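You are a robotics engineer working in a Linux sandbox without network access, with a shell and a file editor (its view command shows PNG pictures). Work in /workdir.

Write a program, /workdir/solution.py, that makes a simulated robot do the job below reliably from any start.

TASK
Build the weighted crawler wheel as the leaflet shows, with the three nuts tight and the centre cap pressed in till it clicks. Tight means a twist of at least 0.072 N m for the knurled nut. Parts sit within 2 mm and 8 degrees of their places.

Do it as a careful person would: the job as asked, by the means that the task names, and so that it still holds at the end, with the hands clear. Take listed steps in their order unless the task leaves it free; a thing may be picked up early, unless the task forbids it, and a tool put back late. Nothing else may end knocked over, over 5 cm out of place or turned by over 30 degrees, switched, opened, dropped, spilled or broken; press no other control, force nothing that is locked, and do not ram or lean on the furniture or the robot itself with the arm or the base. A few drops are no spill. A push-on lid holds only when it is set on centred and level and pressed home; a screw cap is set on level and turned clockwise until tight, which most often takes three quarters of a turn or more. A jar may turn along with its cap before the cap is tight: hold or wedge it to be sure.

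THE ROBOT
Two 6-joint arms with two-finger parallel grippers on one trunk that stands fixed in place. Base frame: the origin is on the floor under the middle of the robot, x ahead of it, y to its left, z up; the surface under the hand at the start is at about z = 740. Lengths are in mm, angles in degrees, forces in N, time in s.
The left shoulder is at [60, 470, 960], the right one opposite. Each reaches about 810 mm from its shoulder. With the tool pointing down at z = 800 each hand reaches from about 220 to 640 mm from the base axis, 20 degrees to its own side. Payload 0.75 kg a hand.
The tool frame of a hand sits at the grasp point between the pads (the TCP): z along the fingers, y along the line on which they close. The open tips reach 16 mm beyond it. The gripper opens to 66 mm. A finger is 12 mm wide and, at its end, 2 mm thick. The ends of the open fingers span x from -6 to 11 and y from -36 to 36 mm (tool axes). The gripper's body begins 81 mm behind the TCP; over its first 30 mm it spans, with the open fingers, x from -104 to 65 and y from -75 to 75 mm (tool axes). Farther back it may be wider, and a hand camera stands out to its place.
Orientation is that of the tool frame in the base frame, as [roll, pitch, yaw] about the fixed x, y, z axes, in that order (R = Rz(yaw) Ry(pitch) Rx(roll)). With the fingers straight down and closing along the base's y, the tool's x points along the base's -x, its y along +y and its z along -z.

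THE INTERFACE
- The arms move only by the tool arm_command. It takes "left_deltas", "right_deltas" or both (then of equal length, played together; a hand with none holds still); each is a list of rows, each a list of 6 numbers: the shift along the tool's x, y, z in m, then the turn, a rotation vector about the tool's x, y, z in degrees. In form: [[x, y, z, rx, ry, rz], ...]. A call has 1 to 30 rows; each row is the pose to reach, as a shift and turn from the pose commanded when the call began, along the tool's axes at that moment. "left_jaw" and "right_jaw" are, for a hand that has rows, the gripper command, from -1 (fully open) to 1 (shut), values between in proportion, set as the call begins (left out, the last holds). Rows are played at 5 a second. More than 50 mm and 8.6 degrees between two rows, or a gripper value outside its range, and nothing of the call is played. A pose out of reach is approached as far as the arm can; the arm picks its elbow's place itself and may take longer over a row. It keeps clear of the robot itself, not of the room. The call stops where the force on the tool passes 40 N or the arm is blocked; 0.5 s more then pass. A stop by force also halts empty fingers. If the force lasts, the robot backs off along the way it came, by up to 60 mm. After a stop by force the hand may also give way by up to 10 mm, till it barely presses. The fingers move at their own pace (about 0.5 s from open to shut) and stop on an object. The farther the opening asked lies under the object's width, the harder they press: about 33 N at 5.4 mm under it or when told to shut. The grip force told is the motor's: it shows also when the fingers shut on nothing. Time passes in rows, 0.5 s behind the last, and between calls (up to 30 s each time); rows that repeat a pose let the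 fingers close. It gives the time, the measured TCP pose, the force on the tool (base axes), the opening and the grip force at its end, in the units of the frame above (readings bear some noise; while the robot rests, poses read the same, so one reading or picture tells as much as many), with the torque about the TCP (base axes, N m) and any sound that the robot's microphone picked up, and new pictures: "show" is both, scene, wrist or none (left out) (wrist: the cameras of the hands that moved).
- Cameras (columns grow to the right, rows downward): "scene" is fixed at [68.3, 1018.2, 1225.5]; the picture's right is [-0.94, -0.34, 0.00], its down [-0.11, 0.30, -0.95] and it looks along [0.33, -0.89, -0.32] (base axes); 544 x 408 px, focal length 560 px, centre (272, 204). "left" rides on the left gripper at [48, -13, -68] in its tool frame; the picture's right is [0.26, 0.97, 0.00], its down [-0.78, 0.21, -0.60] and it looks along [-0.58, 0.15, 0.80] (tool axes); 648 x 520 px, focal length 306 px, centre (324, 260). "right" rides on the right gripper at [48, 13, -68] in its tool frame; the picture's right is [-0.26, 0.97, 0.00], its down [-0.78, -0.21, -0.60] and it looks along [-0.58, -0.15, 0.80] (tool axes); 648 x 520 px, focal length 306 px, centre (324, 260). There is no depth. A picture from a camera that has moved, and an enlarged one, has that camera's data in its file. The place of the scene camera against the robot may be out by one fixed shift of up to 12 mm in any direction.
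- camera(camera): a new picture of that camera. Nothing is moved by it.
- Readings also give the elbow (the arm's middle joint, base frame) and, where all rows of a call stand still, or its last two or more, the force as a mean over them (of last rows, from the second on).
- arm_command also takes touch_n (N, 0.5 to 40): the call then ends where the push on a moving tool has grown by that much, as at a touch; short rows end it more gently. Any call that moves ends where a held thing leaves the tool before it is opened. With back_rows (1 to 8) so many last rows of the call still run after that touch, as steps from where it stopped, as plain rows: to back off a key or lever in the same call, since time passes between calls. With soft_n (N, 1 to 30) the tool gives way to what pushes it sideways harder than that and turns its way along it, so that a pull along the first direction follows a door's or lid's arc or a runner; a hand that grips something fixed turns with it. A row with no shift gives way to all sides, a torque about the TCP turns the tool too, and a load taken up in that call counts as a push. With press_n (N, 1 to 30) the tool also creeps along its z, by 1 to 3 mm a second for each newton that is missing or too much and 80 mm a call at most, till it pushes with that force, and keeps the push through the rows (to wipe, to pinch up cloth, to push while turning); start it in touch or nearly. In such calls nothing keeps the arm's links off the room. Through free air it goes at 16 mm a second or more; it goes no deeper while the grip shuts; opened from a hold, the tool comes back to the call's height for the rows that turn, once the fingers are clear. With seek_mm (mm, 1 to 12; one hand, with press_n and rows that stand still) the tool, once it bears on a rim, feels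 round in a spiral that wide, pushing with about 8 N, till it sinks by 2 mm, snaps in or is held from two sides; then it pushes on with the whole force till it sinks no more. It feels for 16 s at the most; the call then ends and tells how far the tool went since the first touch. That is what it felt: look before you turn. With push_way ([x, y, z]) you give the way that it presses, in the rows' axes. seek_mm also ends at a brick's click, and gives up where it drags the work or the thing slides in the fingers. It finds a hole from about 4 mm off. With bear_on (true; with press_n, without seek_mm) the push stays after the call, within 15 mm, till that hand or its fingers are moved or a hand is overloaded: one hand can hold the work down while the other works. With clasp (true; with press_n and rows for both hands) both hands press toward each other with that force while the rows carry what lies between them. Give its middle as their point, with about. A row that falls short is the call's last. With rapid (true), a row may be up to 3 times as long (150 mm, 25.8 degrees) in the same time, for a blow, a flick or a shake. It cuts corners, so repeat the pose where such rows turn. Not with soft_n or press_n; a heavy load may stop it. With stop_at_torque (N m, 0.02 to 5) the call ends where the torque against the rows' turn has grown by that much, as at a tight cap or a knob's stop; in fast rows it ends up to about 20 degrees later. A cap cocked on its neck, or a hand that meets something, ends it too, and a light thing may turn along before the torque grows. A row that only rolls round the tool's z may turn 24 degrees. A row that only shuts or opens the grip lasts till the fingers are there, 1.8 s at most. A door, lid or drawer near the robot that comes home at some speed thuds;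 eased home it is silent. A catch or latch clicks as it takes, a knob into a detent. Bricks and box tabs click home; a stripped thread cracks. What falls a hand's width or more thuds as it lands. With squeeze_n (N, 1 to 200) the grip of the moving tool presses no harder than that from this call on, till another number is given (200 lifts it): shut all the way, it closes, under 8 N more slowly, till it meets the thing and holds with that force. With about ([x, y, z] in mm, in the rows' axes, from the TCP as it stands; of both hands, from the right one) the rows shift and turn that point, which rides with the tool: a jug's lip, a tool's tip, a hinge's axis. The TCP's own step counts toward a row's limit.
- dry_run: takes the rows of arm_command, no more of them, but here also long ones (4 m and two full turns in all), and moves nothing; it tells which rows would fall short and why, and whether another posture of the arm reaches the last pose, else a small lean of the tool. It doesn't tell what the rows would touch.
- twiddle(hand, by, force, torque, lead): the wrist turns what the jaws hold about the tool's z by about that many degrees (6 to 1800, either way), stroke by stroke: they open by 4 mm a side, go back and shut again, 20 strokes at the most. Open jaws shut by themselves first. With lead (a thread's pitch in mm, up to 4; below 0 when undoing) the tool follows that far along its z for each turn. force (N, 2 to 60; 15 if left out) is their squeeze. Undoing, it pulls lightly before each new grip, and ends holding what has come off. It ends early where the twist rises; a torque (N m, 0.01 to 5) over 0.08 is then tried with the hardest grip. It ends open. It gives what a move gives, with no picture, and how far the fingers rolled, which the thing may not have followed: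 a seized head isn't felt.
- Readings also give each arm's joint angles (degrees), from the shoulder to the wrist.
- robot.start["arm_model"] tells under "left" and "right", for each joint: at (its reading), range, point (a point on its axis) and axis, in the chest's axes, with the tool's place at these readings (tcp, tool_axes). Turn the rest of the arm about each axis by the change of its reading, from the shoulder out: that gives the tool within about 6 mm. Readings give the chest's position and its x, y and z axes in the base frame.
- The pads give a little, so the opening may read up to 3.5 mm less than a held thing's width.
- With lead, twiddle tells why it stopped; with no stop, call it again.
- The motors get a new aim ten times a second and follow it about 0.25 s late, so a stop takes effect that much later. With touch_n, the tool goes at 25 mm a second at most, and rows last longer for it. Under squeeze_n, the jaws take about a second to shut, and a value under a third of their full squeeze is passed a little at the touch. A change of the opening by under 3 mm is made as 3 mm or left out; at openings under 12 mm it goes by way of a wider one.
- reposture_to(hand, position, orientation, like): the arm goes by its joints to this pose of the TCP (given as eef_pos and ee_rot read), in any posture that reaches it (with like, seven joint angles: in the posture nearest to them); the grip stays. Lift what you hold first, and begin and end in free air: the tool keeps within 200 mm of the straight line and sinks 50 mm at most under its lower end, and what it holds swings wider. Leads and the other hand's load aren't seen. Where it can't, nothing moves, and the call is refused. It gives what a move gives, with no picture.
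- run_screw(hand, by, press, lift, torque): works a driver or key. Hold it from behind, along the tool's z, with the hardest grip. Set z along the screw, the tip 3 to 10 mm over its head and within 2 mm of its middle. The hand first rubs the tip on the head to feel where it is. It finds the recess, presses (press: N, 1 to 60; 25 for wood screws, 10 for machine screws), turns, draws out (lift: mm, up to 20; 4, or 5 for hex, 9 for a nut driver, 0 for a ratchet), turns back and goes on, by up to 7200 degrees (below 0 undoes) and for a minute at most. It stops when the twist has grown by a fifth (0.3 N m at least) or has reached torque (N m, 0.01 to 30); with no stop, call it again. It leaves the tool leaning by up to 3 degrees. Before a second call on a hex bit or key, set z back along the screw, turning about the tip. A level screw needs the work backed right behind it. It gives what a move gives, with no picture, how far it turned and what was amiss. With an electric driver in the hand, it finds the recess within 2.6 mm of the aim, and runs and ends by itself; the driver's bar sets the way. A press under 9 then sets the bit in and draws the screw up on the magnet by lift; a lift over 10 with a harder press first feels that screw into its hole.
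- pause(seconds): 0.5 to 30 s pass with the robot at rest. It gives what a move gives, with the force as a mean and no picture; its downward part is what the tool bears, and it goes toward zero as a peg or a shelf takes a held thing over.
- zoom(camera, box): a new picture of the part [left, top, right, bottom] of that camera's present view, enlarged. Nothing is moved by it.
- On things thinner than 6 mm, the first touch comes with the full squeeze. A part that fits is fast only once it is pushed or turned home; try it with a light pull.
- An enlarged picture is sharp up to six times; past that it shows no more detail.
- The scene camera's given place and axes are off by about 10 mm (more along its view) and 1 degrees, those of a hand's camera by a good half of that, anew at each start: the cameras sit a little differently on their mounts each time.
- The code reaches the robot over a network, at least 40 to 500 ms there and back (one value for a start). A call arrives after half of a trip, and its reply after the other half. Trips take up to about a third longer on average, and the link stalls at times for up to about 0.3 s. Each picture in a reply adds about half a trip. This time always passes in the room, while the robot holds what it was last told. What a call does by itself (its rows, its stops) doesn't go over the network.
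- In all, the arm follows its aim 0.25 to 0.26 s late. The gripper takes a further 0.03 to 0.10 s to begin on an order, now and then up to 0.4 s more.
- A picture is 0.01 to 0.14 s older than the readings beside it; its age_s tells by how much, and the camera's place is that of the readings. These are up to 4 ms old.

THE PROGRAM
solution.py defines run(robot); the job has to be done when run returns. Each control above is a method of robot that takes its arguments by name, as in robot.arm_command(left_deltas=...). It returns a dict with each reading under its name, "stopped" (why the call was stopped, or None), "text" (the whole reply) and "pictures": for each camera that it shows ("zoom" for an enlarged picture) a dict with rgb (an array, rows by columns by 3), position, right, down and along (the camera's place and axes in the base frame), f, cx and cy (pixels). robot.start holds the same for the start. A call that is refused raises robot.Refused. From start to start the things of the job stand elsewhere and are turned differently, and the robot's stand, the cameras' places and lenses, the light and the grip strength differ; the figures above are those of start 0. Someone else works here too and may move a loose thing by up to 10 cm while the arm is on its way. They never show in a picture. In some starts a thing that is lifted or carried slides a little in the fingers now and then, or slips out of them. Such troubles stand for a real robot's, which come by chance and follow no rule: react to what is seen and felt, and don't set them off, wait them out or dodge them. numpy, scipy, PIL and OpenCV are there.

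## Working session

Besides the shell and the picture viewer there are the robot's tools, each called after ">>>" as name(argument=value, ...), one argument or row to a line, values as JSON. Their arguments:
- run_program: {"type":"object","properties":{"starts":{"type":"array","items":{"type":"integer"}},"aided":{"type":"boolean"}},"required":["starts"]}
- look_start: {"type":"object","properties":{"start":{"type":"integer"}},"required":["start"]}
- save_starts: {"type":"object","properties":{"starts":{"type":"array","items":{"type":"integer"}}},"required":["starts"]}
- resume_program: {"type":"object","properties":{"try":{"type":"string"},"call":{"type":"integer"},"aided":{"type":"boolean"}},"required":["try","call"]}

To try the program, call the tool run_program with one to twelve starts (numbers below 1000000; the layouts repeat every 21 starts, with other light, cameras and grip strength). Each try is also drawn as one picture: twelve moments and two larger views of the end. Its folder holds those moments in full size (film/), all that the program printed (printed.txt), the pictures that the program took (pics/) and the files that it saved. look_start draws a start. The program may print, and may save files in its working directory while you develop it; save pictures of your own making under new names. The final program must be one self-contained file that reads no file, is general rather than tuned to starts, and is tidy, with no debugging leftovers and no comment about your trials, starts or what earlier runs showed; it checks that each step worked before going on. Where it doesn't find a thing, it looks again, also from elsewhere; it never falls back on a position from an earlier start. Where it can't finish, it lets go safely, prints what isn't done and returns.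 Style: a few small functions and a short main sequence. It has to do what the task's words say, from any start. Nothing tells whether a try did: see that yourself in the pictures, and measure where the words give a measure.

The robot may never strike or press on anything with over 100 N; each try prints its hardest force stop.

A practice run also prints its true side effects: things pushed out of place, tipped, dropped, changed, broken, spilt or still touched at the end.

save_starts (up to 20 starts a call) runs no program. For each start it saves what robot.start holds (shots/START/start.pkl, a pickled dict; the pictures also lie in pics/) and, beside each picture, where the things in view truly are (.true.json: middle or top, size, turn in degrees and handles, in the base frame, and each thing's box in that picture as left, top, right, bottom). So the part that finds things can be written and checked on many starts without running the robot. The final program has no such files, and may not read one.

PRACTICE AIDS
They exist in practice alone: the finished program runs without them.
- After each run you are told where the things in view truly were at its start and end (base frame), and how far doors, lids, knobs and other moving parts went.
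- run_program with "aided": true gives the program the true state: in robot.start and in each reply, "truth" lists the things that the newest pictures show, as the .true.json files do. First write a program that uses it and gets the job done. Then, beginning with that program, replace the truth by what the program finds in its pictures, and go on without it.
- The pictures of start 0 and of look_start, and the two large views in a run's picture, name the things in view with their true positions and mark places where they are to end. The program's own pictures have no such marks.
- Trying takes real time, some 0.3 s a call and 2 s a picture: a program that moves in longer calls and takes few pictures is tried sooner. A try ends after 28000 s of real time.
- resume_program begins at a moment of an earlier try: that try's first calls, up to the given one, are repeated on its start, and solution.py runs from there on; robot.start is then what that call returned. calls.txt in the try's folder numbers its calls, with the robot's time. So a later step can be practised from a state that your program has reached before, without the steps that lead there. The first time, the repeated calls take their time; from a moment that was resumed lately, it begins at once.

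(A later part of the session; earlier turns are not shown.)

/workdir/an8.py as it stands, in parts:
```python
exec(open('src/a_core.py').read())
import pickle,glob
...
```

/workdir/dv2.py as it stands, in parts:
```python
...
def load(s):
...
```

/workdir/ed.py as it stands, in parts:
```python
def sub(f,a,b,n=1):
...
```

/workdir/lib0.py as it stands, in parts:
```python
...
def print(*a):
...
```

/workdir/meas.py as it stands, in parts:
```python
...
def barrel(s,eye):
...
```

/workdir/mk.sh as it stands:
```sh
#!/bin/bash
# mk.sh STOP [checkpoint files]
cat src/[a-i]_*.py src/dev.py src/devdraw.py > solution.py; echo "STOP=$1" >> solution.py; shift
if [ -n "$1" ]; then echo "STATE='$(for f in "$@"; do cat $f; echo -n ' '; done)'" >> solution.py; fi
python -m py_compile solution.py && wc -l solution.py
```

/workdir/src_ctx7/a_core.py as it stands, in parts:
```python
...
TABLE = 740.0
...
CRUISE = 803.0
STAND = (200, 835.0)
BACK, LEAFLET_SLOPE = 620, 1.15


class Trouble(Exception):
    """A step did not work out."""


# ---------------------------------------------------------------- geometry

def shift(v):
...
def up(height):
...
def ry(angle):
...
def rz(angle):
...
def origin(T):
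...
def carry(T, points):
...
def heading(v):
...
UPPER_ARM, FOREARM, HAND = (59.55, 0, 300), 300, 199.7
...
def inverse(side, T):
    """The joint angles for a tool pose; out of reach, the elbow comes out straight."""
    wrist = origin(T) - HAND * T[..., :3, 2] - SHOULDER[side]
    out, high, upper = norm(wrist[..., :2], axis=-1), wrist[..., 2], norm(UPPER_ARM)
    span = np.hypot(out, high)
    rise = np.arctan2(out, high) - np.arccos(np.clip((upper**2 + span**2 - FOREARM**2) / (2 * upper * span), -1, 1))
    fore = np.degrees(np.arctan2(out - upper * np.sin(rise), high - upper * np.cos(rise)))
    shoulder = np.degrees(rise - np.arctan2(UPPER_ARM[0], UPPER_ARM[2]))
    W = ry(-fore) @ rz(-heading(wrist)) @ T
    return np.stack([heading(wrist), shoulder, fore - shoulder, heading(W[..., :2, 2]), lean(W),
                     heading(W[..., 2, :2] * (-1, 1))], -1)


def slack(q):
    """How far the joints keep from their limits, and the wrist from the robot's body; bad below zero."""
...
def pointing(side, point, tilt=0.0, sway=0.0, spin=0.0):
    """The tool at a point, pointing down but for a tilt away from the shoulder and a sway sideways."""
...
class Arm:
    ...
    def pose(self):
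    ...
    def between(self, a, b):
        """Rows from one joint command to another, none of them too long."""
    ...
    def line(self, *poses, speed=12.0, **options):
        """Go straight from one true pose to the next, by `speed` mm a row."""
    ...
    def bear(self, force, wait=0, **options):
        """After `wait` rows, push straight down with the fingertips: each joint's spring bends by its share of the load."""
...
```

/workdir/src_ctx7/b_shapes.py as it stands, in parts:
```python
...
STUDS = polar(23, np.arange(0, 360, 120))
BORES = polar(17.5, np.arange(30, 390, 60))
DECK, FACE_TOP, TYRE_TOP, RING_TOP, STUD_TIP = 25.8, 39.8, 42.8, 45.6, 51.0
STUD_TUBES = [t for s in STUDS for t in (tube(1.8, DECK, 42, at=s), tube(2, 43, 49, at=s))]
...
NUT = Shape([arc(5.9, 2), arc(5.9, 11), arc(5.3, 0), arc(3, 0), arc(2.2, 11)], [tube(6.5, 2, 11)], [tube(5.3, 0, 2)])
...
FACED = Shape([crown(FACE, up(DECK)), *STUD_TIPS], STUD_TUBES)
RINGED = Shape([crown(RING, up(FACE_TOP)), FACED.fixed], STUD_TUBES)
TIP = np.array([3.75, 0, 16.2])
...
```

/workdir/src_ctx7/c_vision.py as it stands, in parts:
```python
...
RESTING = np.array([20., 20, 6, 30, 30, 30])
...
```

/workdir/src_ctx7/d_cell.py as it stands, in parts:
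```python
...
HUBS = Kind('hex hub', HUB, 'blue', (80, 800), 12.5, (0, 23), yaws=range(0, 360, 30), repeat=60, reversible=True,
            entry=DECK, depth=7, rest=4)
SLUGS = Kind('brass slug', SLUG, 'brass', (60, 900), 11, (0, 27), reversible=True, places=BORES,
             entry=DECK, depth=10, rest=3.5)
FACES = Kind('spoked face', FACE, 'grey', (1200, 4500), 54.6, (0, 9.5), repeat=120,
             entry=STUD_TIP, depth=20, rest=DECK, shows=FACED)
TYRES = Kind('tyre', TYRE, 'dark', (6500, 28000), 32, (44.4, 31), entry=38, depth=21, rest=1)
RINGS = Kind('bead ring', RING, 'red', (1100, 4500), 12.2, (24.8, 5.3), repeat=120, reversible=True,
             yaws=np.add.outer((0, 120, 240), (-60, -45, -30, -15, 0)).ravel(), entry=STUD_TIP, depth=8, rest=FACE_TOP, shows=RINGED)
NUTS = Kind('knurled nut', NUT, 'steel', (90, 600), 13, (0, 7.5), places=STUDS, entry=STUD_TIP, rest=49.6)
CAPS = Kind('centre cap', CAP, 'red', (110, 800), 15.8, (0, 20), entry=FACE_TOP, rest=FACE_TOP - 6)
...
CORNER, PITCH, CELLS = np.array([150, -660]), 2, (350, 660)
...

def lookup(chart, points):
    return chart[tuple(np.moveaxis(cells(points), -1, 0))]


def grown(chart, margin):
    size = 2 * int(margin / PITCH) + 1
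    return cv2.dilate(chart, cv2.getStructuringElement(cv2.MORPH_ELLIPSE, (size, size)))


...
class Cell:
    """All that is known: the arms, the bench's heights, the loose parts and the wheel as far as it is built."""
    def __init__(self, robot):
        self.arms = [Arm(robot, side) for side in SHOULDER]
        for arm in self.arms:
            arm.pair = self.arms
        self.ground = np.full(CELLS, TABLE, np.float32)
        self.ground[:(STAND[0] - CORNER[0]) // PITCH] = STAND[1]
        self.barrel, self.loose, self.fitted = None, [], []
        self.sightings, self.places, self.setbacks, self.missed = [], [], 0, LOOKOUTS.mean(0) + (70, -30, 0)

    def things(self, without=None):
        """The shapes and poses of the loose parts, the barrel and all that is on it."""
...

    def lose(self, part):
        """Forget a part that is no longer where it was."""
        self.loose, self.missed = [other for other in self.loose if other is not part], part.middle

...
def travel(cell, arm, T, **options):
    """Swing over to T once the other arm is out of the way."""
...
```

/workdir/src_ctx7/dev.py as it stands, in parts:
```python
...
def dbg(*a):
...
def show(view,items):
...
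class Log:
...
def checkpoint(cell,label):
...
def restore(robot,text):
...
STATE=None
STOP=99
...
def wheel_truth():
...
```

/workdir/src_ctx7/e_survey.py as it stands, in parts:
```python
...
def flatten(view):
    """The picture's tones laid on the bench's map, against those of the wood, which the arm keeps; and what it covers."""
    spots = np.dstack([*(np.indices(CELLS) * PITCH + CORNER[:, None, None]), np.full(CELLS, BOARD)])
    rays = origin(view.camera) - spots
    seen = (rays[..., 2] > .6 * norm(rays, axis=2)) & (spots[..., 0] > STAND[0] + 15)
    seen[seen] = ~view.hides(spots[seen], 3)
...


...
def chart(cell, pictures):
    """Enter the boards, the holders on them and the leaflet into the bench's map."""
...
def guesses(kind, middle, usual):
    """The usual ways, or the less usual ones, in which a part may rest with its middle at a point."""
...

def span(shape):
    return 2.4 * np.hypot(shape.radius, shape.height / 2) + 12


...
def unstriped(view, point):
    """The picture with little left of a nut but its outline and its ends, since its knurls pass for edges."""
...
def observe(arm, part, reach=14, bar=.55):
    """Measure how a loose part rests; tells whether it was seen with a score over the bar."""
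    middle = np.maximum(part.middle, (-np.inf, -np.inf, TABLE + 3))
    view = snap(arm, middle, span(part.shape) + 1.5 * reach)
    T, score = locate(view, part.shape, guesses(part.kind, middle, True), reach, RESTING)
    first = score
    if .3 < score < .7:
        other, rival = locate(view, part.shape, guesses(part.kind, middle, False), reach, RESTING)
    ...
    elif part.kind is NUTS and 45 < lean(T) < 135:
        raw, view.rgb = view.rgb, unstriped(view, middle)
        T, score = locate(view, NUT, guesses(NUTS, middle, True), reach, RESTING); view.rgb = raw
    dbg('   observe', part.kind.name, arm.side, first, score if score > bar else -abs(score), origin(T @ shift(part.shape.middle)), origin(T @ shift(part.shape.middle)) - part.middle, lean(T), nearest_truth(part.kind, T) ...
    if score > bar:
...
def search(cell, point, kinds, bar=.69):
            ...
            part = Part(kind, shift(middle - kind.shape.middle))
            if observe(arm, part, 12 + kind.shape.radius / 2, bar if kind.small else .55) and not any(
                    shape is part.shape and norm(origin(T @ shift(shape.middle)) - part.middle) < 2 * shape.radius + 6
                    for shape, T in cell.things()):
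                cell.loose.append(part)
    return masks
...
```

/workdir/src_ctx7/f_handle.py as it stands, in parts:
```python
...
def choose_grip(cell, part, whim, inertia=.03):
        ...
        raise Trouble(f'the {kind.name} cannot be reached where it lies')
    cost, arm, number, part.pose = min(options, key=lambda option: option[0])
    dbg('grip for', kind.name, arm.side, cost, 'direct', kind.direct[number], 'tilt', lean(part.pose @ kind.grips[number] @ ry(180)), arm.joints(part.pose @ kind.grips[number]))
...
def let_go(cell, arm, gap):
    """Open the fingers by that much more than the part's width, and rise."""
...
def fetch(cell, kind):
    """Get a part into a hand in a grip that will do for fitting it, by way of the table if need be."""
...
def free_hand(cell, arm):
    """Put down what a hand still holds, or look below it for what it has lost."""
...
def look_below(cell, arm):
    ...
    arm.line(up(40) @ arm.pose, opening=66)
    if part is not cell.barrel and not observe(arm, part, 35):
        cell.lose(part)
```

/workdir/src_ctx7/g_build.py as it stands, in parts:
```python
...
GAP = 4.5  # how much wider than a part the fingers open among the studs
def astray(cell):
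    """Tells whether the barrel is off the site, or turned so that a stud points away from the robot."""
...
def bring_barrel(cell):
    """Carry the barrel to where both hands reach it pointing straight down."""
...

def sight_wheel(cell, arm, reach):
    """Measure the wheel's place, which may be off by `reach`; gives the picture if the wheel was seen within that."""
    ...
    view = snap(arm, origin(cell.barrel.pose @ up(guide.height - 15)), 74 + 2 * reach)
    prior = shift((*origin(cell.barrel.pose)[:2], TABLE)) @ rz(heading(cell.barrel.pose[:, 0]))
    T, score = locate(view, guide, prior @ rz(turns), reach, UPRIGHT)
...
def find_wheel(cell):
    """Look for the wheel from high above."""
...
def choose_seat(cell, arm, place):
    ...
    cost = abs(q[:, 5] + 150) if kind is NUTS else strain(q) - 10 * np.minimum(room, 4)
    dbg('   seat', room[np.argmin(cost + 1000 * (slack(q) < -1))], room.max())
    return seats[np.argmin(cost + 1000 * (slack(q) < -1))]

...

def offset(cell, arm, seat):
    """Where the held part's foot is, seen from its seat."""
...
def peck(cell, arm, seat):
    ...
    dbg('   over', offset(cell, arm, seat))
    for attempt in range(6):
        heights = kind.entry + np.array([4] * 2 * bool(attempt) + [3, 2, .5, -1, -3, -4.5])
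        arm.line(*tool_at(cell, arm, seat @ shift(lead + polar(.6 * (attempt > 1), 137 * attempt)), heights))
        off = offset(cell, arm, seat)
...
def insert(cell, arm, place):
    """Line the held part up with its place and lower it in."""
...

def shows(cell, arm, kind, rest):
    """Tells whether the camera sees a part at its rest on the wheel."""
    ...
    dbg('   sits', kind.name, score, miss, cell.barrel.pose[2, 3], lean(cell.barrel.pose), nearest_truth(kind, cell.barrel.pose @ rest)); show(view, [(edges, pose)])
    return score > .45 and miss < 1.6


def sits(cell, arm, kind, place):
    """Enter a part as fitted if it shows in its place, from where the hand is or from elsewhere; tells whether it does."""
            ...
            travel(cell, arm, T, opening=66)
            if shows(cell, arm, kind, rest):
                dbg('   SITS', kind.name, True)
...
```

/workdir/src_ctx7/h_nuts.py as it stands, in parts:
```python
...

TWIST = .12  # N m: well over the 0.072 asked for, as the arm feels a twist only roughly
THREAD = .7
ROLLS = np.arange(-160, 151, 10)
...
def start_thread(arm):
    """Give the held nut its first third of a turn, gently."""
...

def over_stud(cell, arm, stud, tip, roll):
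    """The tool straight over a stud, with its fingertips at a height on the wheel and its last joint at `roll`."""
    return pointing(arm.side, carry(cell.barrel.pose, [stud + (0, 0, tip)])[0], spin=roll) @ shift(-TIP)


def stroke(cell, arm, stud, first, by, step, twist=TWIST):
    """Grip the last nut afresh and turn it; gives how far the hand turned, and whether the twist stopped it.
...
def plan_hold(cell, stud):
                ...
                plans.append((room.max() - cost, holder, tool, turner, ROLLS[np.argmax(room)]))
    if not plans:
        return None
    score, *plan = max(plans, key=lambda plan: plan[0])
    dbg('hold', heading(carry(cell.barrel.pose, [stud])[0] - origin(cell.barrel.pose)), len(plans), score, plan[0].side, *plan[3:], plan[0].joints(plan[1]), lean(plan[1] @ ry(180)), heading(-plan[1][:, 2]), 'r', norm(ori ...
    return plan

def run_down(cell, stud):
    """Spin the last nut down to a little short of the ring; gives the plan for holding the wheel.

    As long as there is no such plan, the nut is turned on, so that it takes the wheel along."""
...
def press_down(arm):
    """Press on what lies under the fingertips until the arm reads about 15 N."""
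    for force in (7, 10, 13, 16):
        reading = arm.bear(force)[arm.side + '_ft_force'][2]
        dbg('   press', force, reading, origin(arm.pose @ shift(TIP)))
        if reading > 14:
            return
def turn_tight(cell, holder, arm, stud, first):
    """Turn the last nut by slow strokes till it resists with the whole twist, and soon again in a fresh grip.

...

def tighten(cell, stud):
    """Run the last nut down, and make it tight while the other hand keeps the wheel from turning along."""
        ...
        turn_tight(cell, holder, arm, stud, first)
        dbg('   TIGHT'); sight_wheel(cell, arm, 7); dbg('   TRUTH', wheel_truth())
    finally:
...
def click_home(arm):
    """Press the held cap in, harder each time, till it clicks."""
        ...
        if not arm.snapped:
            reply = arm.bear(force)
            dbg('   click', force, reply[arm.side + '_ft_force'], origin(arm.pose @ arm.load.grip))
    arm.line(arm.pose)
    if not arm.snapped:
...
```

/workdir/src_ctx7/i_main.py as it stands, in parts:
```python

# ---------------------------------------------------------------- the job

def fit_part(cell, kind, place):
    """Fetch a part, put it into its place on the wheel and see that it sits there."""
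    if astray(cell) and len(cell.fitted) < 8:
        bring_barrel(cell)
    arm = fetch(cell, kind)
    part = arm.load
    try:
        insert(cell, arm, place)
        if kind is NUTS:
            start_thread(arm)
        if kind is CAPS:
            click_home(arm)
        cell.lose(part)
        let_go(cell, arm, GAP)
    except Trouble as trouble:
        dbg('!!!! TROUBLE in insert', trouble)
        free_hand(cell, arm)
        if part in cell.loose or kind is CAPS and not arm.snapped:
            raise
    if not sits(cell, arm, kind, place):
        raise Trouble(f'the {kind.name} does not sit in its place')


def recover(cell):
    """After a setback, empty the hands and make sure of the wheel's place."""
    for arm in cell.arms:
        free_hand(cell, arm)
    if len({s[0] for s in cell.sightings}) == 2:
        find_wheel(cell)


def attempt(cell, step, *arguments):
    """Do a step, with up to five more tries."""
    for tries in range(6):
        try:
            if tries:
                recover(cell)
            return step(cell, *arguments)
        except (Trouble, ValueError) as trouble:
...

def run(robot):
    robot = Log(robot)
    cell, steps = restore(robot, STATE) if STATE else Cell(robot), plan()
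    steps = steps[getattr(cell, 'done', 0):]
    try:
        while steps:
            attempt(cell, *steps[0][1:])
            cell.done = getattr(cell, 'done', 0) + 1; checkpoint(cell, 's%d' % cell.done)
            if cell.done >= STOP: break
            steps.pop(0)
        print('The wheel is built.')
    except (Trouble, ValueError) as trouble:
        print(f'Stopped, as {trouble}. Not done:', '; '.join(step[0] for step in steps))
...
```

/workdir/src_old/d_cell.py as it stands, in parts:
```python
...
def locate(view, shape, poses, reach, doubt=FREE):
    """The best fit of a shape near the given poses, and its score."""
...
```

```bash
cd /workdir; cat > e7.py <<'E'
exec(open('ed.py').read())
# face: deeper, wider opening
sub('d_cell.py',"entry=STUD_TIP, depth=20, rest=DECK, shows=FACED)","entry=STUD_TIP, depth=25, rest=DECK, shows=FACED)")
sub('d_cell.py',"""             yaws=np.add.outer((0, 120, 240), (-60, -45, -30, -15, 0)).ravel(), entry=STUD_TIP, depth=8, rest=FACE_TOP, shows=RINGED)""",
"""             yaws=np.add.outer((0, 120, 240), (-60, -45, -30, -15, 0)).ravel(),
             entry=STUD_TIP, depth=8, rest=FACE_TOP, shows=RINGED)""")
sub('d_cell.py',"LOOKOUTS.mean(0) + (70, -30, 0)","BENCH_MIDDLE")
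sub('a_core.py',"""STAND = (200, 835.0)
BACK, LEAFLET_SLOPE = 620, 1.15
""","""BENCH_MIDDLE = np.array([530, 0, TABLE])
STAND_FRONT, STAND_TOP = 200, 835.0
BACK, LEAFLET_SLOPE = 620, 1.15  # paper beyond x = BACK is the leaflet on its easel
""")
sub('d_cell.py',"self.ground[:(STAND[0] - CORNER[0]) // PITCH] = STAND[1]","self.ground[:(STAND_FRONT - CORNER[0]) // PITCH] = STAND_TOP")
sub('e_survey.py',"STAND[0] + 15","STAND_FRONT + 15")
sub('a_core.py','''    """A step did not work out."""
''','''    """A step did not work out."""


FAULTS = Trouble, ValueError, IndexError, cv2.error  # a picture that shows nothing of use ends in one of the last three
''')
sub('b_shapes.py',"DECK, FACE_TOP, TYRE_TOP, RING_TOP, STUD_TIP = 25.8, 39.8, 42.8, 45.6, 51.0","DECK, FACE_TOP, RING_TOP, STUD_TIP = 25.8, 39.8, 45.6, 51.0")
# duplicates
sub('d_cell.py','''    def lose(self, part):''','''    def has_twin(self, part):
        """Tells whether a like part is already known to be in this part's place."""
        return any(shape is part.shape and norm(origin(T @ shift(shape.middle)) - part.middle) < 2 * shape.radius + 6
                   for shape, T in self.things(without=part))

    def lose(self, part):''')
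between('e_survey.py',"            if observe(arm, part, 12 + kind.shape.radius / 2","                cell.loose.append(part)",
"""            if observe(arm, part, 12 + kind.shape.radius / 2, bar if kind.small else .55) and not cell.has_twin(part):
""")
sub('f_handle.py',"    if part is not cell.barrel and not observe(arm, part, 35):","    if part is not cell.barrel and (not observe(arm, part, 35) or cell.has_twin(part)):")
between('e_survey.py',"    first = score\n","    if .3 < score < .7:","")
sub('e_survey.py',"""        raw, view.rgb = view.rgb, unstriped(view, middle)
        T, score = locate(view, NUT, guesses(NUTS, middle, True), reach, RESTING); view.rgb = raw
""","""        view.rgb = unstriped(view, middle)
        T, score = locate(view, NUT, guesses(NUTS, middle, True), reach, RESTING)
""")
sub('e_survey.py',"arm.side, first, score if","arm.side, 0., score if")
# seating
sub('g_build.py','''def sight_wheel(cell, arm, reach):''','''def levelled(T):
    """The pose set flat on the table."""
    return shift((*origin(T)[:2], TABLE)) @ rz(heading(T[:, 0]))


def sight_wheel(cell, arm, reach):''')
sub('g_build.py',"prior = shift((*origin(cell.barrel.pose)[:2], TABLE)) @ rz(heading(cell.barrel.pose[:, 0]))","prior = levelled(cell.barrel.pose)")
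sub('g_build.py',"    return score > .45 and miss < 1.6\n","    return score > .45 and miss < 1.6 and cell.barrel.pose[2, 3] < TABLE + 4\n")
sub('g_build.py','''    dbg('   seat', room[np.argmin(cost + 1000 * (slack(q) < -1))], room.max())
''','')
sub('h_nuts.py','''def over_stud(cell, arm, stud, tip, roll):
    """The tool straight over a stud, with its fingertips at a height on the wheel and its last joint at `roll`."""
    return pointing(arm.side, carry(cell.barrel.pose, [stud + (0, 0, tip)])[0], spin=roll) @ shift(-TIP)


''','')
sub('g_build.py','''def shows(cell, arm, kind, rest):''','''def over(cell, arm, spot, height, roll=0):
    """The tool straight over a spot of the wheel, with its fingertips at a height and its last joint at `roll`."""
    return pointing(arm.side, carry(cell.barrel.pose, [spot + (0, 0, height)])[0], spin=roll) @ shift(-TIP)


def push_home(cell, arm, kind):
    """Push down, between the studs, on a part that may have stuck on them."""
    cell.barrel.pose = levelled(cell.barrel.pose)
    for spot in -STUDS:
        top = over(cell, arm, spot, kind.rest + kind.shape.height)
        travel(cell, arm, top, opening=0)
        arm.line(*up(np.array([18, -3, 20])) @ top, speed=4)


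def shows(cell, arm, kind, rest):''')
sub('h_nuts.py','over_stud(','over(',0)
sub('h_nuts.py','''TWIST = .12  # N m: well over the 0.072 asked for, as the arm feels a twist only roughly
''','''TWIST, LEAST_TWIST = .12, .09  # N m: well over the 0.072 asked for, as the arm feels a twist only roughly
''')
between('h_nuts.py','''    """Turn the last nut by slow strokes''','def tighten','''    """Turn the last nut by slow strokes till it resists with the twist asked, and soon again in a fresh grip.

    The late strokes ask for less, as weak fingers slip round the nut."""
    stopped = False
    for count, twist in enumerate(np.interp(range(16), (4, 9), (TWIST, LEAST_TWIST))):
        if stopped or not count:
            press_down(holder)
        sight_wheel(cell, arm, 7); dbg('   TRUTH', wheel_truth())
        before, (turned, stopped) = stopped, stroke(cell, arm, stud, first, 92, 3, float(twist))
        if before and stopped and turned < 50:
            print(f'A nut is tight: it resists {twist:.3f} N m.')
            return
    raise Trouble('a nut is not tight yet')


''')
sub('h_nuts.py',"    score, *plan = max(plans, key=lambda plan: plan[0])\n","    return max(plans, key=lambda plan: plan[0])[1:] if plans else None\n")
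between('h_nuts.py',"    if not plans:\n","    return max(plans","")
between('h_nuts.py',"    dbg('hold'","\n\ndef run_down","")
sub('h_nuts.py',"dbg('   TIGHT'); sight_wheel(cell, arm, 7); dbg('   TRUTH', wheel_truth())","dbg('   TIGHT', bool(sight_wheel(cell, arm, 7))); dbg('   TRUTH', wheel_truth())")
sub('h_nuts.py',"""            reply = arm.bear(force)
            dbg('   click', force, reply[arm.side + '_ft_force'], origin(arm.pose @ arm.load.grip))
""","""            arm.bear(force)
            dbg('   click', force, arm.robot.last[arm.side + '_ft_force'], origin(arm.pose @ arm.load.grip))
""")
open('src/i_main.py','w').write('''

# ---------------------------------------------------------------- the job

def fit_part(cell, kind, place):
    """Fetch a part, put it into its place on the wheel and see that it sits there."""
    if astray(cell) and all(fitted in (HUBS, SLUGS) for fitted, _ in cell.fitted):
        bring_barrel(cell)
    arm = fetch(cell, kind)
    part = arm.load
    try:
        insert(cell, arm, place)
        if kind is NUTS:
            start_thread(arm)
        if kind is CAPS:
            click_home(arm)
        cell.lose(part)
        let_go(cell, arm, 12 if kind is FACES else GAP)
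    except Trouble:  # a part that is gone from the fingers may still have slid into its place
        dbg('!!!! TROUBLE in insert', traceback.format_exc())
        free_hand(cell, arm)
        if part in cell.loose or kind is CAPS and not arm.snapped:
            raise
    seated = sits(cell, arm, kind, place)
    if not seated and kind in (FACES, RINGS):
        push_home(cell, arm, kind)
        seated = sits(cell, arm, kind, place)
    if not seated:
        raise Trouble(f'the {kind.name} does not sit in its place')


def recover(cell):
    """After a setback, empty the hands and make sure of the wheel's place."""
    for arm in cell.arms:
        free_hand(cell, arm)
    if len({s[0] for s in cell.sightings}) == 2:
        find_wheel(cell)


def attempt(cell, name, step, *arguments):
    """Do a step, with up to five more tries; tells whether it was done."""
    for tries in range(6):
        try:
            if tries:
                recover(cell)
            step(cell, *arguments)
            return True
        except FAULTS as fault:
            dbg('!!!! TROUBLE', fault, traceback.format_exc())
            print(f'Could not {name}: {fault}.')
            cell.setbacks += 1
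    return False


def plan():
    """The steps in the leaflet's order, each as its name, its function and the function's arguments."""
    steps = [('learn the arms', learn_arms), ('find the parts', survey), ('set the barrel up', bring_barrel)]
    for kind in HUBS, SLUGS, FACES, TYRES, RINGS, NUTS, CAPS:
        for place in kind.places:
            steps.append((f'fit a {kind.name}', fit_part, kind, place))
            if kind is NUTS:
                steps.append(('tighten a nut', tighten, place))
    return steps


def stand_clear(cell):
    """Put down whatever is still held, and take both hands away from the work."""
    for arm, action in product(cell.arms, (free_hand, park)):
        with suppress(*FAULTS):
            action(cell, arm)


def run(robot):
    cell, steps = Cell(robot), plan()
    while steps and attempt(cell, *steps[0]):
        steps.pop(0)
    stand_clear(cell)
    print('Not done: ' + '; '.join(step[0] for step in steps) if steps else 'The wheel is built.')
''')
s=open('src/dev.py').read()
if 'def run(' not in s:
    open('src/dev.py','w').write(s+'''
def run(robot):
    robot = Log(robot)
    cell, steps = restore(robot, STATE) if STATE else Cell(robot), plan()
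    steps = steps[getattr(cell, 'done', 0):]
    while steps and attempt(cell, *steps[0]):
        cell.done = getattr(cell, 'done', 0) + 1; checkpoint(cell, 's%d' % cell.done)
        if cell.done >= STOP: break
        steps.pop(0)
    stand_clear(cell)
    print('Not done: ' + '; '.join(step[0] for step in steps) if steps else 'The wheel is built.')
''')
E
python e7.py && cat > fin.py <<'E'
"""Writes the tidy single-file program (argument: target file)."""
import glob,re,sys,ast
out=[]
for f in sorted(glob.glob('src/[a-i]_*.py')):
    for l in open(f).read().split('\n')[:-1]:
        if l.lstrip().startswith('dbg('): continue
        out.append(re.sub(r"; dbg\(.*$",'',l))
s='\n'.join(out)+'\n'
assert 'dbg' not in s and 'show(' not in s and 'truth' not in s.lower()
open(sys.argv[1],'w').write(s)
tree=ast.parse(s); names=[n for n in ast.walk(tree) if isinstance(n,ast.Name)]
import builtins,collections
loads=collections.Counter(n.id for n in names if isinstance(n.ctx,ast.Load))
top=set()
for n in tree.body:
    if isinstance(n,(ast.FunctionDef,ast.ClassDef)): top.add(n.name)
    elif isinstance(n,ast.Assign): top|={x.id for t in n.targets for x in ast.walk(t) if isinstance(x,ast.Name)}
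    elif isinstance(n,(ast.Import,ast.ImportFrom)): top|={a.asname or a.name for a in n.names}
print('unused top:',[t for t in top if not loads[t]])
attrs=collections.Counter(n.attr for n in ast.walk(tree) if isinstance(n,ast.Attribute) and isinstance(n.ctx,ast.Load))
for c in tree.body:
    if isinstance(c,ast.ClassDef): print('unused in',c.name,[m.name for m in c.body if isinstance(m,ast.FunctionDef) and not attrs[m.name] and m.name[0]!='_'],{n.attr for n in ast.walk(c) if isinstance(n,ast.Attribute) and isinstance(n.ctx,ast.Store) and not attrs[n.attr]})
fns=[n for n in tree.body if isinstance(n,ast.FunctionDef)]+[m for c in tree.body if isinstance(c,ast.ClassDef) for m in c.body if isinstance(m,ast.FunctionDef)]
for fn in fns:
    st={n.id for n in ast.walk(fn) if isinstance(n,ast.Name) and isinstance(n.ctx,ast.Store)}|{a.arg for n in ast.walk(fn) if isinstance(n,ast.arguments) for a in n.args+[x for x in (n.vararg,n.kwarg) if x]}|{n.name for n in ast.walk(fn) if isinstance(n,(ast.FunctionDef,ast.ExceptHandler)) and n is not fn and n.name}
    ld={n.id for n in ast.walk(fn) if isinstance(n,ast.Name) and isinstance(n.ctx,ast.Load)}
    if st-ld-{'_','self'}: print('unused local',fn.name,st-ld-{'_','self'})
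    if ld-st-top-set(dir(builtins)): print('UNDEFINED',fn.name,ld-st-top-set(dir(builtins)))
    if (st&top): print('shadow',fn.name,st&top)
print(len(out),'lines; longest',max(map(len,out)),[i+1 for i,l in enumerate(out) if len(l)>125],'functions',len(fns))
E
python fin.py final.py; grep -n "over(\|'   over" src/*.py | cut -c1-140
```

```text
unused top: ['run']
unused in Trouble [] set()
unused in Arm [] set()
unused in Shape [] set()
unused in View [] set()
unused in Kind [] set()
unused in Part [] set()
unused in Cell [] set()
shadow inverse {'span', 'rise'}
shadow refine {'offset', 'span'}
shadow lookup {'chart'}
shadow grown {'chart'}
shadow peck {'attempt'}
shadow plan_hold {'plan'}
UNDEFINED line {'speed'}
shadow nearest_edges {'offset', 'span'}
shadow __init__ {'shows'}
1614 lines; longest 129 [883, 953, 1185] functions 158
src/d_cell.py:30:    def turned_over(self, T):
src/e_survey.py:106:        T = kind.turned_over(T)
src/f_handle.py:48:    for arm, pose in product(cell.arms, [part.pose] + [kind.turned_over(part.pose)] * (kind.reversible and kind.small)):
src/f_handle.py:65:def hover(cell, part):
src/f_handle.py:113:    arm, number = hover(cell, part)
src/g_build.py:109:    dbg('   over', offset(cell, arm, seat))
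src/g_build.py:134:def over(cell, arm, spot, height, roll=0):
src/g_build.py:143:        top = over(cell, arm, spot, kind.rest + kind.shape.height)
src/h_nuts.py:22:    descend(arm, over(cell, arm, stud, RING_TOP + 5.5, first))
src/h_nuts.py:70:        turning = over(cell, turner, stud, RING_TOP + 5, ROLLS)
src/h_nuts.py:89:            travel(cell, arm, over(cell, arm, stud, STUD_TIP + 14, -125), opening=24)
src/h_nuts.py:126:    above = raised(cell, arm, over(cell, arm, stud, STUD_TIP + 14, first))
src/i_main.py:32:def recover(cell):
src/i_main.py:45:                recover(cell)
```

```bash
cd /workdir; ./mk.sh 99 runs/035_start130/ck_0331_s11.txt; cat >> solution.py <<'E'
def run(robot):
    robot = Log(robot); cell = restore(robot, STATE); cell.fitted.pop(); arm = [a for a in cell.arms if not a.parked][0]
    place = np.zeros(3)
    dbg('first', sits(cell, arm, FACES, place))
    push_home(cell, arm, FACES)
    dbg('second', sits(cell, arm, FACES, place))
    stand_clear(cell)
E
python -m py_compile solution.py; sed -n 329,333p runs/035_start130/calls.txt
```

```text
1718 solution.py
329 720.6 s arm_command
330 720.9 s zoom
331 722.9 s pause
332 729.9 s arm_command
333 731.4 s arm_command
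```

>>> resume_program(
  try="035_start130",
  call=331,
  aided=true,
)

```text
start 130: the program ran to its end; ended at 788 s after 24 calls; force stops 0; side effects: none; picture: runs/036_start130/film.png
truly, at the start (base frame, mm): wheel barrel middle [537.0, -3.0, 765.0], turned -89.0 degrees; brass slug middle [499.0, 248.0, 762.0], turned -90.0 degrees; brass slug middle [416.0, 82.0, 755.0], turned -69.0 degrees; brass slug middle [526.0, 307.0, 762.0], turned -135.0 degrees; brass slug middle [513.0, 183.0, 762.0], turned 122.0 degrees; brass slug middle [371.0, -103.0, 755.0], turned -151.0 degrees; brass slug middle [389.0, 221.0, 745.0], turned -89.0 degrees; hex hub middle [580.0, 166.0, 760.0], turned -43.0 degrees; spoked face middle [614.0, 237.0, 754.0], turned -136.0 degrees; crawler tyre middle [580.0, -241.0, 768.0], turned -88.0 degrees; bead ring middle [465.0, -215.0, 757.0], turned -88.0 degrees; knurled nut middle [648.0, -82.0, 745.0], turned -133.0 degrees; knurled nut middle [726.0, -288.0, 745.0], turned 100.0 degrees; knurled nut middle [451.0, -368.0, 752.0], turned 77.0 degrees; centre cap middle [498.0, -118.0, 748.0], turned -24.0 degrees; wheel weight board middle [529.0, 238.0, 747.0], turned -90.0 degrees
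truly, at the end (base frame, mm): wheel barrel middle [328.0, 4.0, 765.0], turned -152.0 degrees; brass slug middle [328.0, -14.0, 759.0], turned -76.0 degrees; brass slug middle [343.0, -5.0, 759.0], turned -132.0 degrees; brass slug middle [313.0, -5.0, 759.0], turned -165.0 degrees; brass slug middle [329.0, 21.0, 759.0], turned 150.0 degrees; brass slug middle [344.0, 12.0, 759.0], turned -91.0 degrees; brass slug middle [314.0, 13.0, 759.0], turned -151.0 degrees; hex hub middle [328.0, 4.0, 757.0], turned -94.0 degrees; spoked face middle [329.0, 3.0, 773.0], turned -32.0 degrees; crawler tyre middle [580.0, -241.0, 768.0], turned -88.0 degrees; bead ring middle [465.0, -215.0, 757.0], turned -88.0 degrees; knurled nut middle [648.0, -82.0, 745.0], turned -133.0 degrees; knurled nut middle [726.0, -288.0, 745.0], turned 100.0 degrees; knurled nut middle [451.0, -368.0, 752.0], turned 77.0 degrees; centre cap middle [498.0, -118.0, 748.0], turned -24.0 degrees; wheel tyre board middle [535.0, -268.0, 747.0], turned -88.0 degrees
```

```bash
cd /workdir; grep '^\[' runs/036_start130/dbg.txt | cut -c1-150
```

```text
[333 724s c2]    wheel 7 0.60 [333.44   2.49 746.39] 0.87 [ 0.2   0.45 -0.05] [ 0.13 -0.01  0.06]
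[333 724s c2]    sits spoked face 0.66 0.16 746.39 0.87 T [329.0, 3.0, 780.0] d4 tilt 8 yaw -32.0
[336 734s c3]    wheel 7 0.42 [332.37   5.18 746.21] 0.50 [-1.08  2.69 -0.18] [0.29 0.23 0.24]
[337 734s c3]    wheel 45 0.56 [332.47   5.12 746.23] 0.65 [-0.98  2.62 -0.16] [0.14 0.18 0.7 ]
[338 734s c3]    wheel 7 0.44 [332.6    5.31 746.42] 0.45 [0.13 0.19 0.2 ] [0.27 0.01 0.59]
[340 742s c4]    wheel 7 0.43 [332.92   5.03 743.34] 0.44 [ 0.46 -0.09 -2.89] [0.09 0.28 0.04]
[341 742s c4]    wheel 45 0.58 [332.87   4.91 743.92] 0.52 [ 0.41 -0.2  -2.3 ] [0.05 0.18 0.62]
[342 742s c4]    wheel 7 0.46 [332.72   4.69 743.92] 0.74 [-0.15 -0.22 -0.  ] [-0.27  0.15  0.01]
[345 756s c5]    wheel 7 0.37 [331.3   3.2 742.5] 0.36 [-1.57 -1.71 -1.42] [ 0.13  0.3  -0.76]
[346 756s c5]    wheel 45 0.47 [331.41   2.97 743.13] 0.26 [-1.47 -1.94 -0.79] [ 0.24  0.29 -2.17]
[346 756s c5] first False
[354 783s c6]    wheel 7 0.72 [333.41   3.31 741.09] 0.81 [ 0.53 -1.6   1.09] [-0.43 -0.69 -0.96]
[354 783s c6]    sits spoked face 0.78 0.23 741.09 0.81 T [329.0, 3.0, 773.0] d4 tilt 0 yaw -32.0
[354 783s c6]    SITS spoked face True
[354 783s c6] second True
```

```bash
cd /workdir; cat > e8.py <<'E'
exec(open('ed.py').read())
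between('a_core.py',"    span = np.hypot(out, high)\n","    W = ry(-fore)","""    far = np.hypot(out, high)
    elbow = np.arctan2(out, high) - np.arccos(np.clip((upper**2 + far**2 - FOREARM**2) / (2 * upper * far), -1, 1))
    fore = np.degrees(np.arctan2(out - upper * np.sin(elbow), high - upper * np.cos(elbow)))
    shoulder = np.degrees(elbow - np.arctan2(UPPER_ARM[0], UPPER_ARM[2]))
""")
sub('d_cell.py',"""def lookup(chart, points):
    return chart[""","""def lookup(layer, points):
    return layer[""")
sub('d_cell.py',"def grown(chart, margin):","def grown(layer, margin):")
sub('d_cell.py',"cv2.dilate(chart,","cv2.dilate(layer,")
sub('g_build.py',"for attempt in range(6):","for tries in range(6):")
sub('g_build.py',"bool(attempt)","bool(tries)")
sub('g_build.py',"(attempt > 1), 137 * attempt","(tries > 1), 137 * tries")
sub('h_nuts.py',"key=lambda plan: plan[0]","key=lambda option: option[0]")
sub('e_survey.py',"def span(shape):\n","def frame_width(shape):\n    \"\"\"How many mm a picture must span to show the whole shape.\"\"\"\n")
sub('e_survey.py',"span(part.shape)","frame_width(part.shape)")
sub('f_handle.py',"span(part.shape)","frame_width(part.shape)")
sub('g_build.py',"def offset(cell","def foot(cell")
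sub('g_build.py',"offset(cell","foot(cell",0)
sub('g_build.py',"def shows(cell","def in_sight(cell")
sub('g_build.py',"if shows(cell","if in_sight(cell")
E
python e8.py; python fin.py final.py; awk 'length>125{print FILENAME": "FNR": "$0}' final.py; awk 'length>120' final.py | wc -l
```

```text
unused top: ['run']
unused in Trouble [] set()
unused in Arm [] set()
unused in Shape [] set()
unused in View [] set()
unused in Kind [] set()
unused in Part [] set()
unused in Cell [] set()
UNDEFINED line {'speed'}
1615 lines; longest 129 [883, 954, 1186] functions 158
final.py: 883:     _, labels, stats, _ = cv2.connectedComponentsWithStats(closed(seen & (masks['blue'] | masks['brass'] & (light > -.4)), 4))
final.py: 954:     inside = cv2.fillConvexPoly(np.uint8(0 * view.rgb[..., 0]), cv2.convexHull(np.int32(view.project(carry(T, NUT.skin)))), 1)
final.py: 1186:         fit = np.flatnonzero(np.all([slack(arm.joints(up(h) @ T)) > 1 + 5 * (rest is lying) for T in tools for h in (0, 60)], 0))
16
```

```bash
cd /workdir; awk 'length>120{print FNR": "$0}' final.py
```

```text
257:         """After `wait` rows, push straight down with the fingertips: each joint's spring bends by its share of the load."""
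270:         """Turn about the middle of the pads, which the waist and the wrist keep in place; tells whether it was stopped."""
349: HUB = Shape([*hexagon(12, .4), *hexagon(12, 25.4), *hexagon(11.5, 0), *hexagon(11.5, 25.8), arc(2.15, 0), arc(2.15, 25.8),
356: FACE = Shape([arc(27.3, 14), arc(27.3, 0), arc(4.9, 14), *[arc(2.5, 14, s) for s in STUDS], *WINDOWS], [tube(27.3, 0, 14)])
388:         a, b = (((p * (1, sign, 1) - (0, opening / 2, 0)) @ faces[:, :3].T + faces[:, 3] - margin) for p in (points, eye))
592:     wheel at the height `entry`, is led in by `depth` and ends at `rest`. `shows` is how the wheel looks from then on."""
684:         cores = [core + np.r_[origin(T)[:2], 0, 0, T[2, 3], T[2, 3]] for kind, T in self.fitted for core in kind.shape.cores]
848:     """The picture's tones laid on the bench's map, against those of the wood, which the arm keeps; and what it covers."""
878:     masks = {'board': np.hypot(red + .38, yellow + .32) < .14, 'wood': (abs(red) < .12) & (abs(yellow) < .17) & ~neutral,
883:     _, labels, stats, _ = cv2.connectedComponentsWithStats(closed(seen & (masks['blue'] | masks['brass'] & (light > -.4)), 4))
905:         if k and k not in cut and kind.area[0] < area < kind.area[1] and max(width, height) < 4 * kind.shape.radius + 40:
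913:     for outline in cv2.findContours(opened(votes['board'] > votes['wood'], 4), cv2.RETR_EXTERNAL, cv2.CHAIN_APPROX_NONE)[0]:
954:     inside = cv2.fillConvexPoly(np.uint8(0 * view.rgb[..., 0]), cv2.convexHull(np.int32(view.project(carry(T, NUT.skin)))), 1)
1086:                 + 150 * intrusion(heights, tools[fit], gape(kind), 2) + 3 * intrusion(heights, tools[fit], gape(kind), 6)
1186:         fit = np.flatnonzero(np.all([slack(arm.joints(up(h) @ T)) > 1 + 5 * (rest is lying) for T in tools for h in (0, 60)], 0))
1386:     """Enter a part as fitted if it shows in its place, from where the hand is or from elsewhere; tells whether it does."""
```

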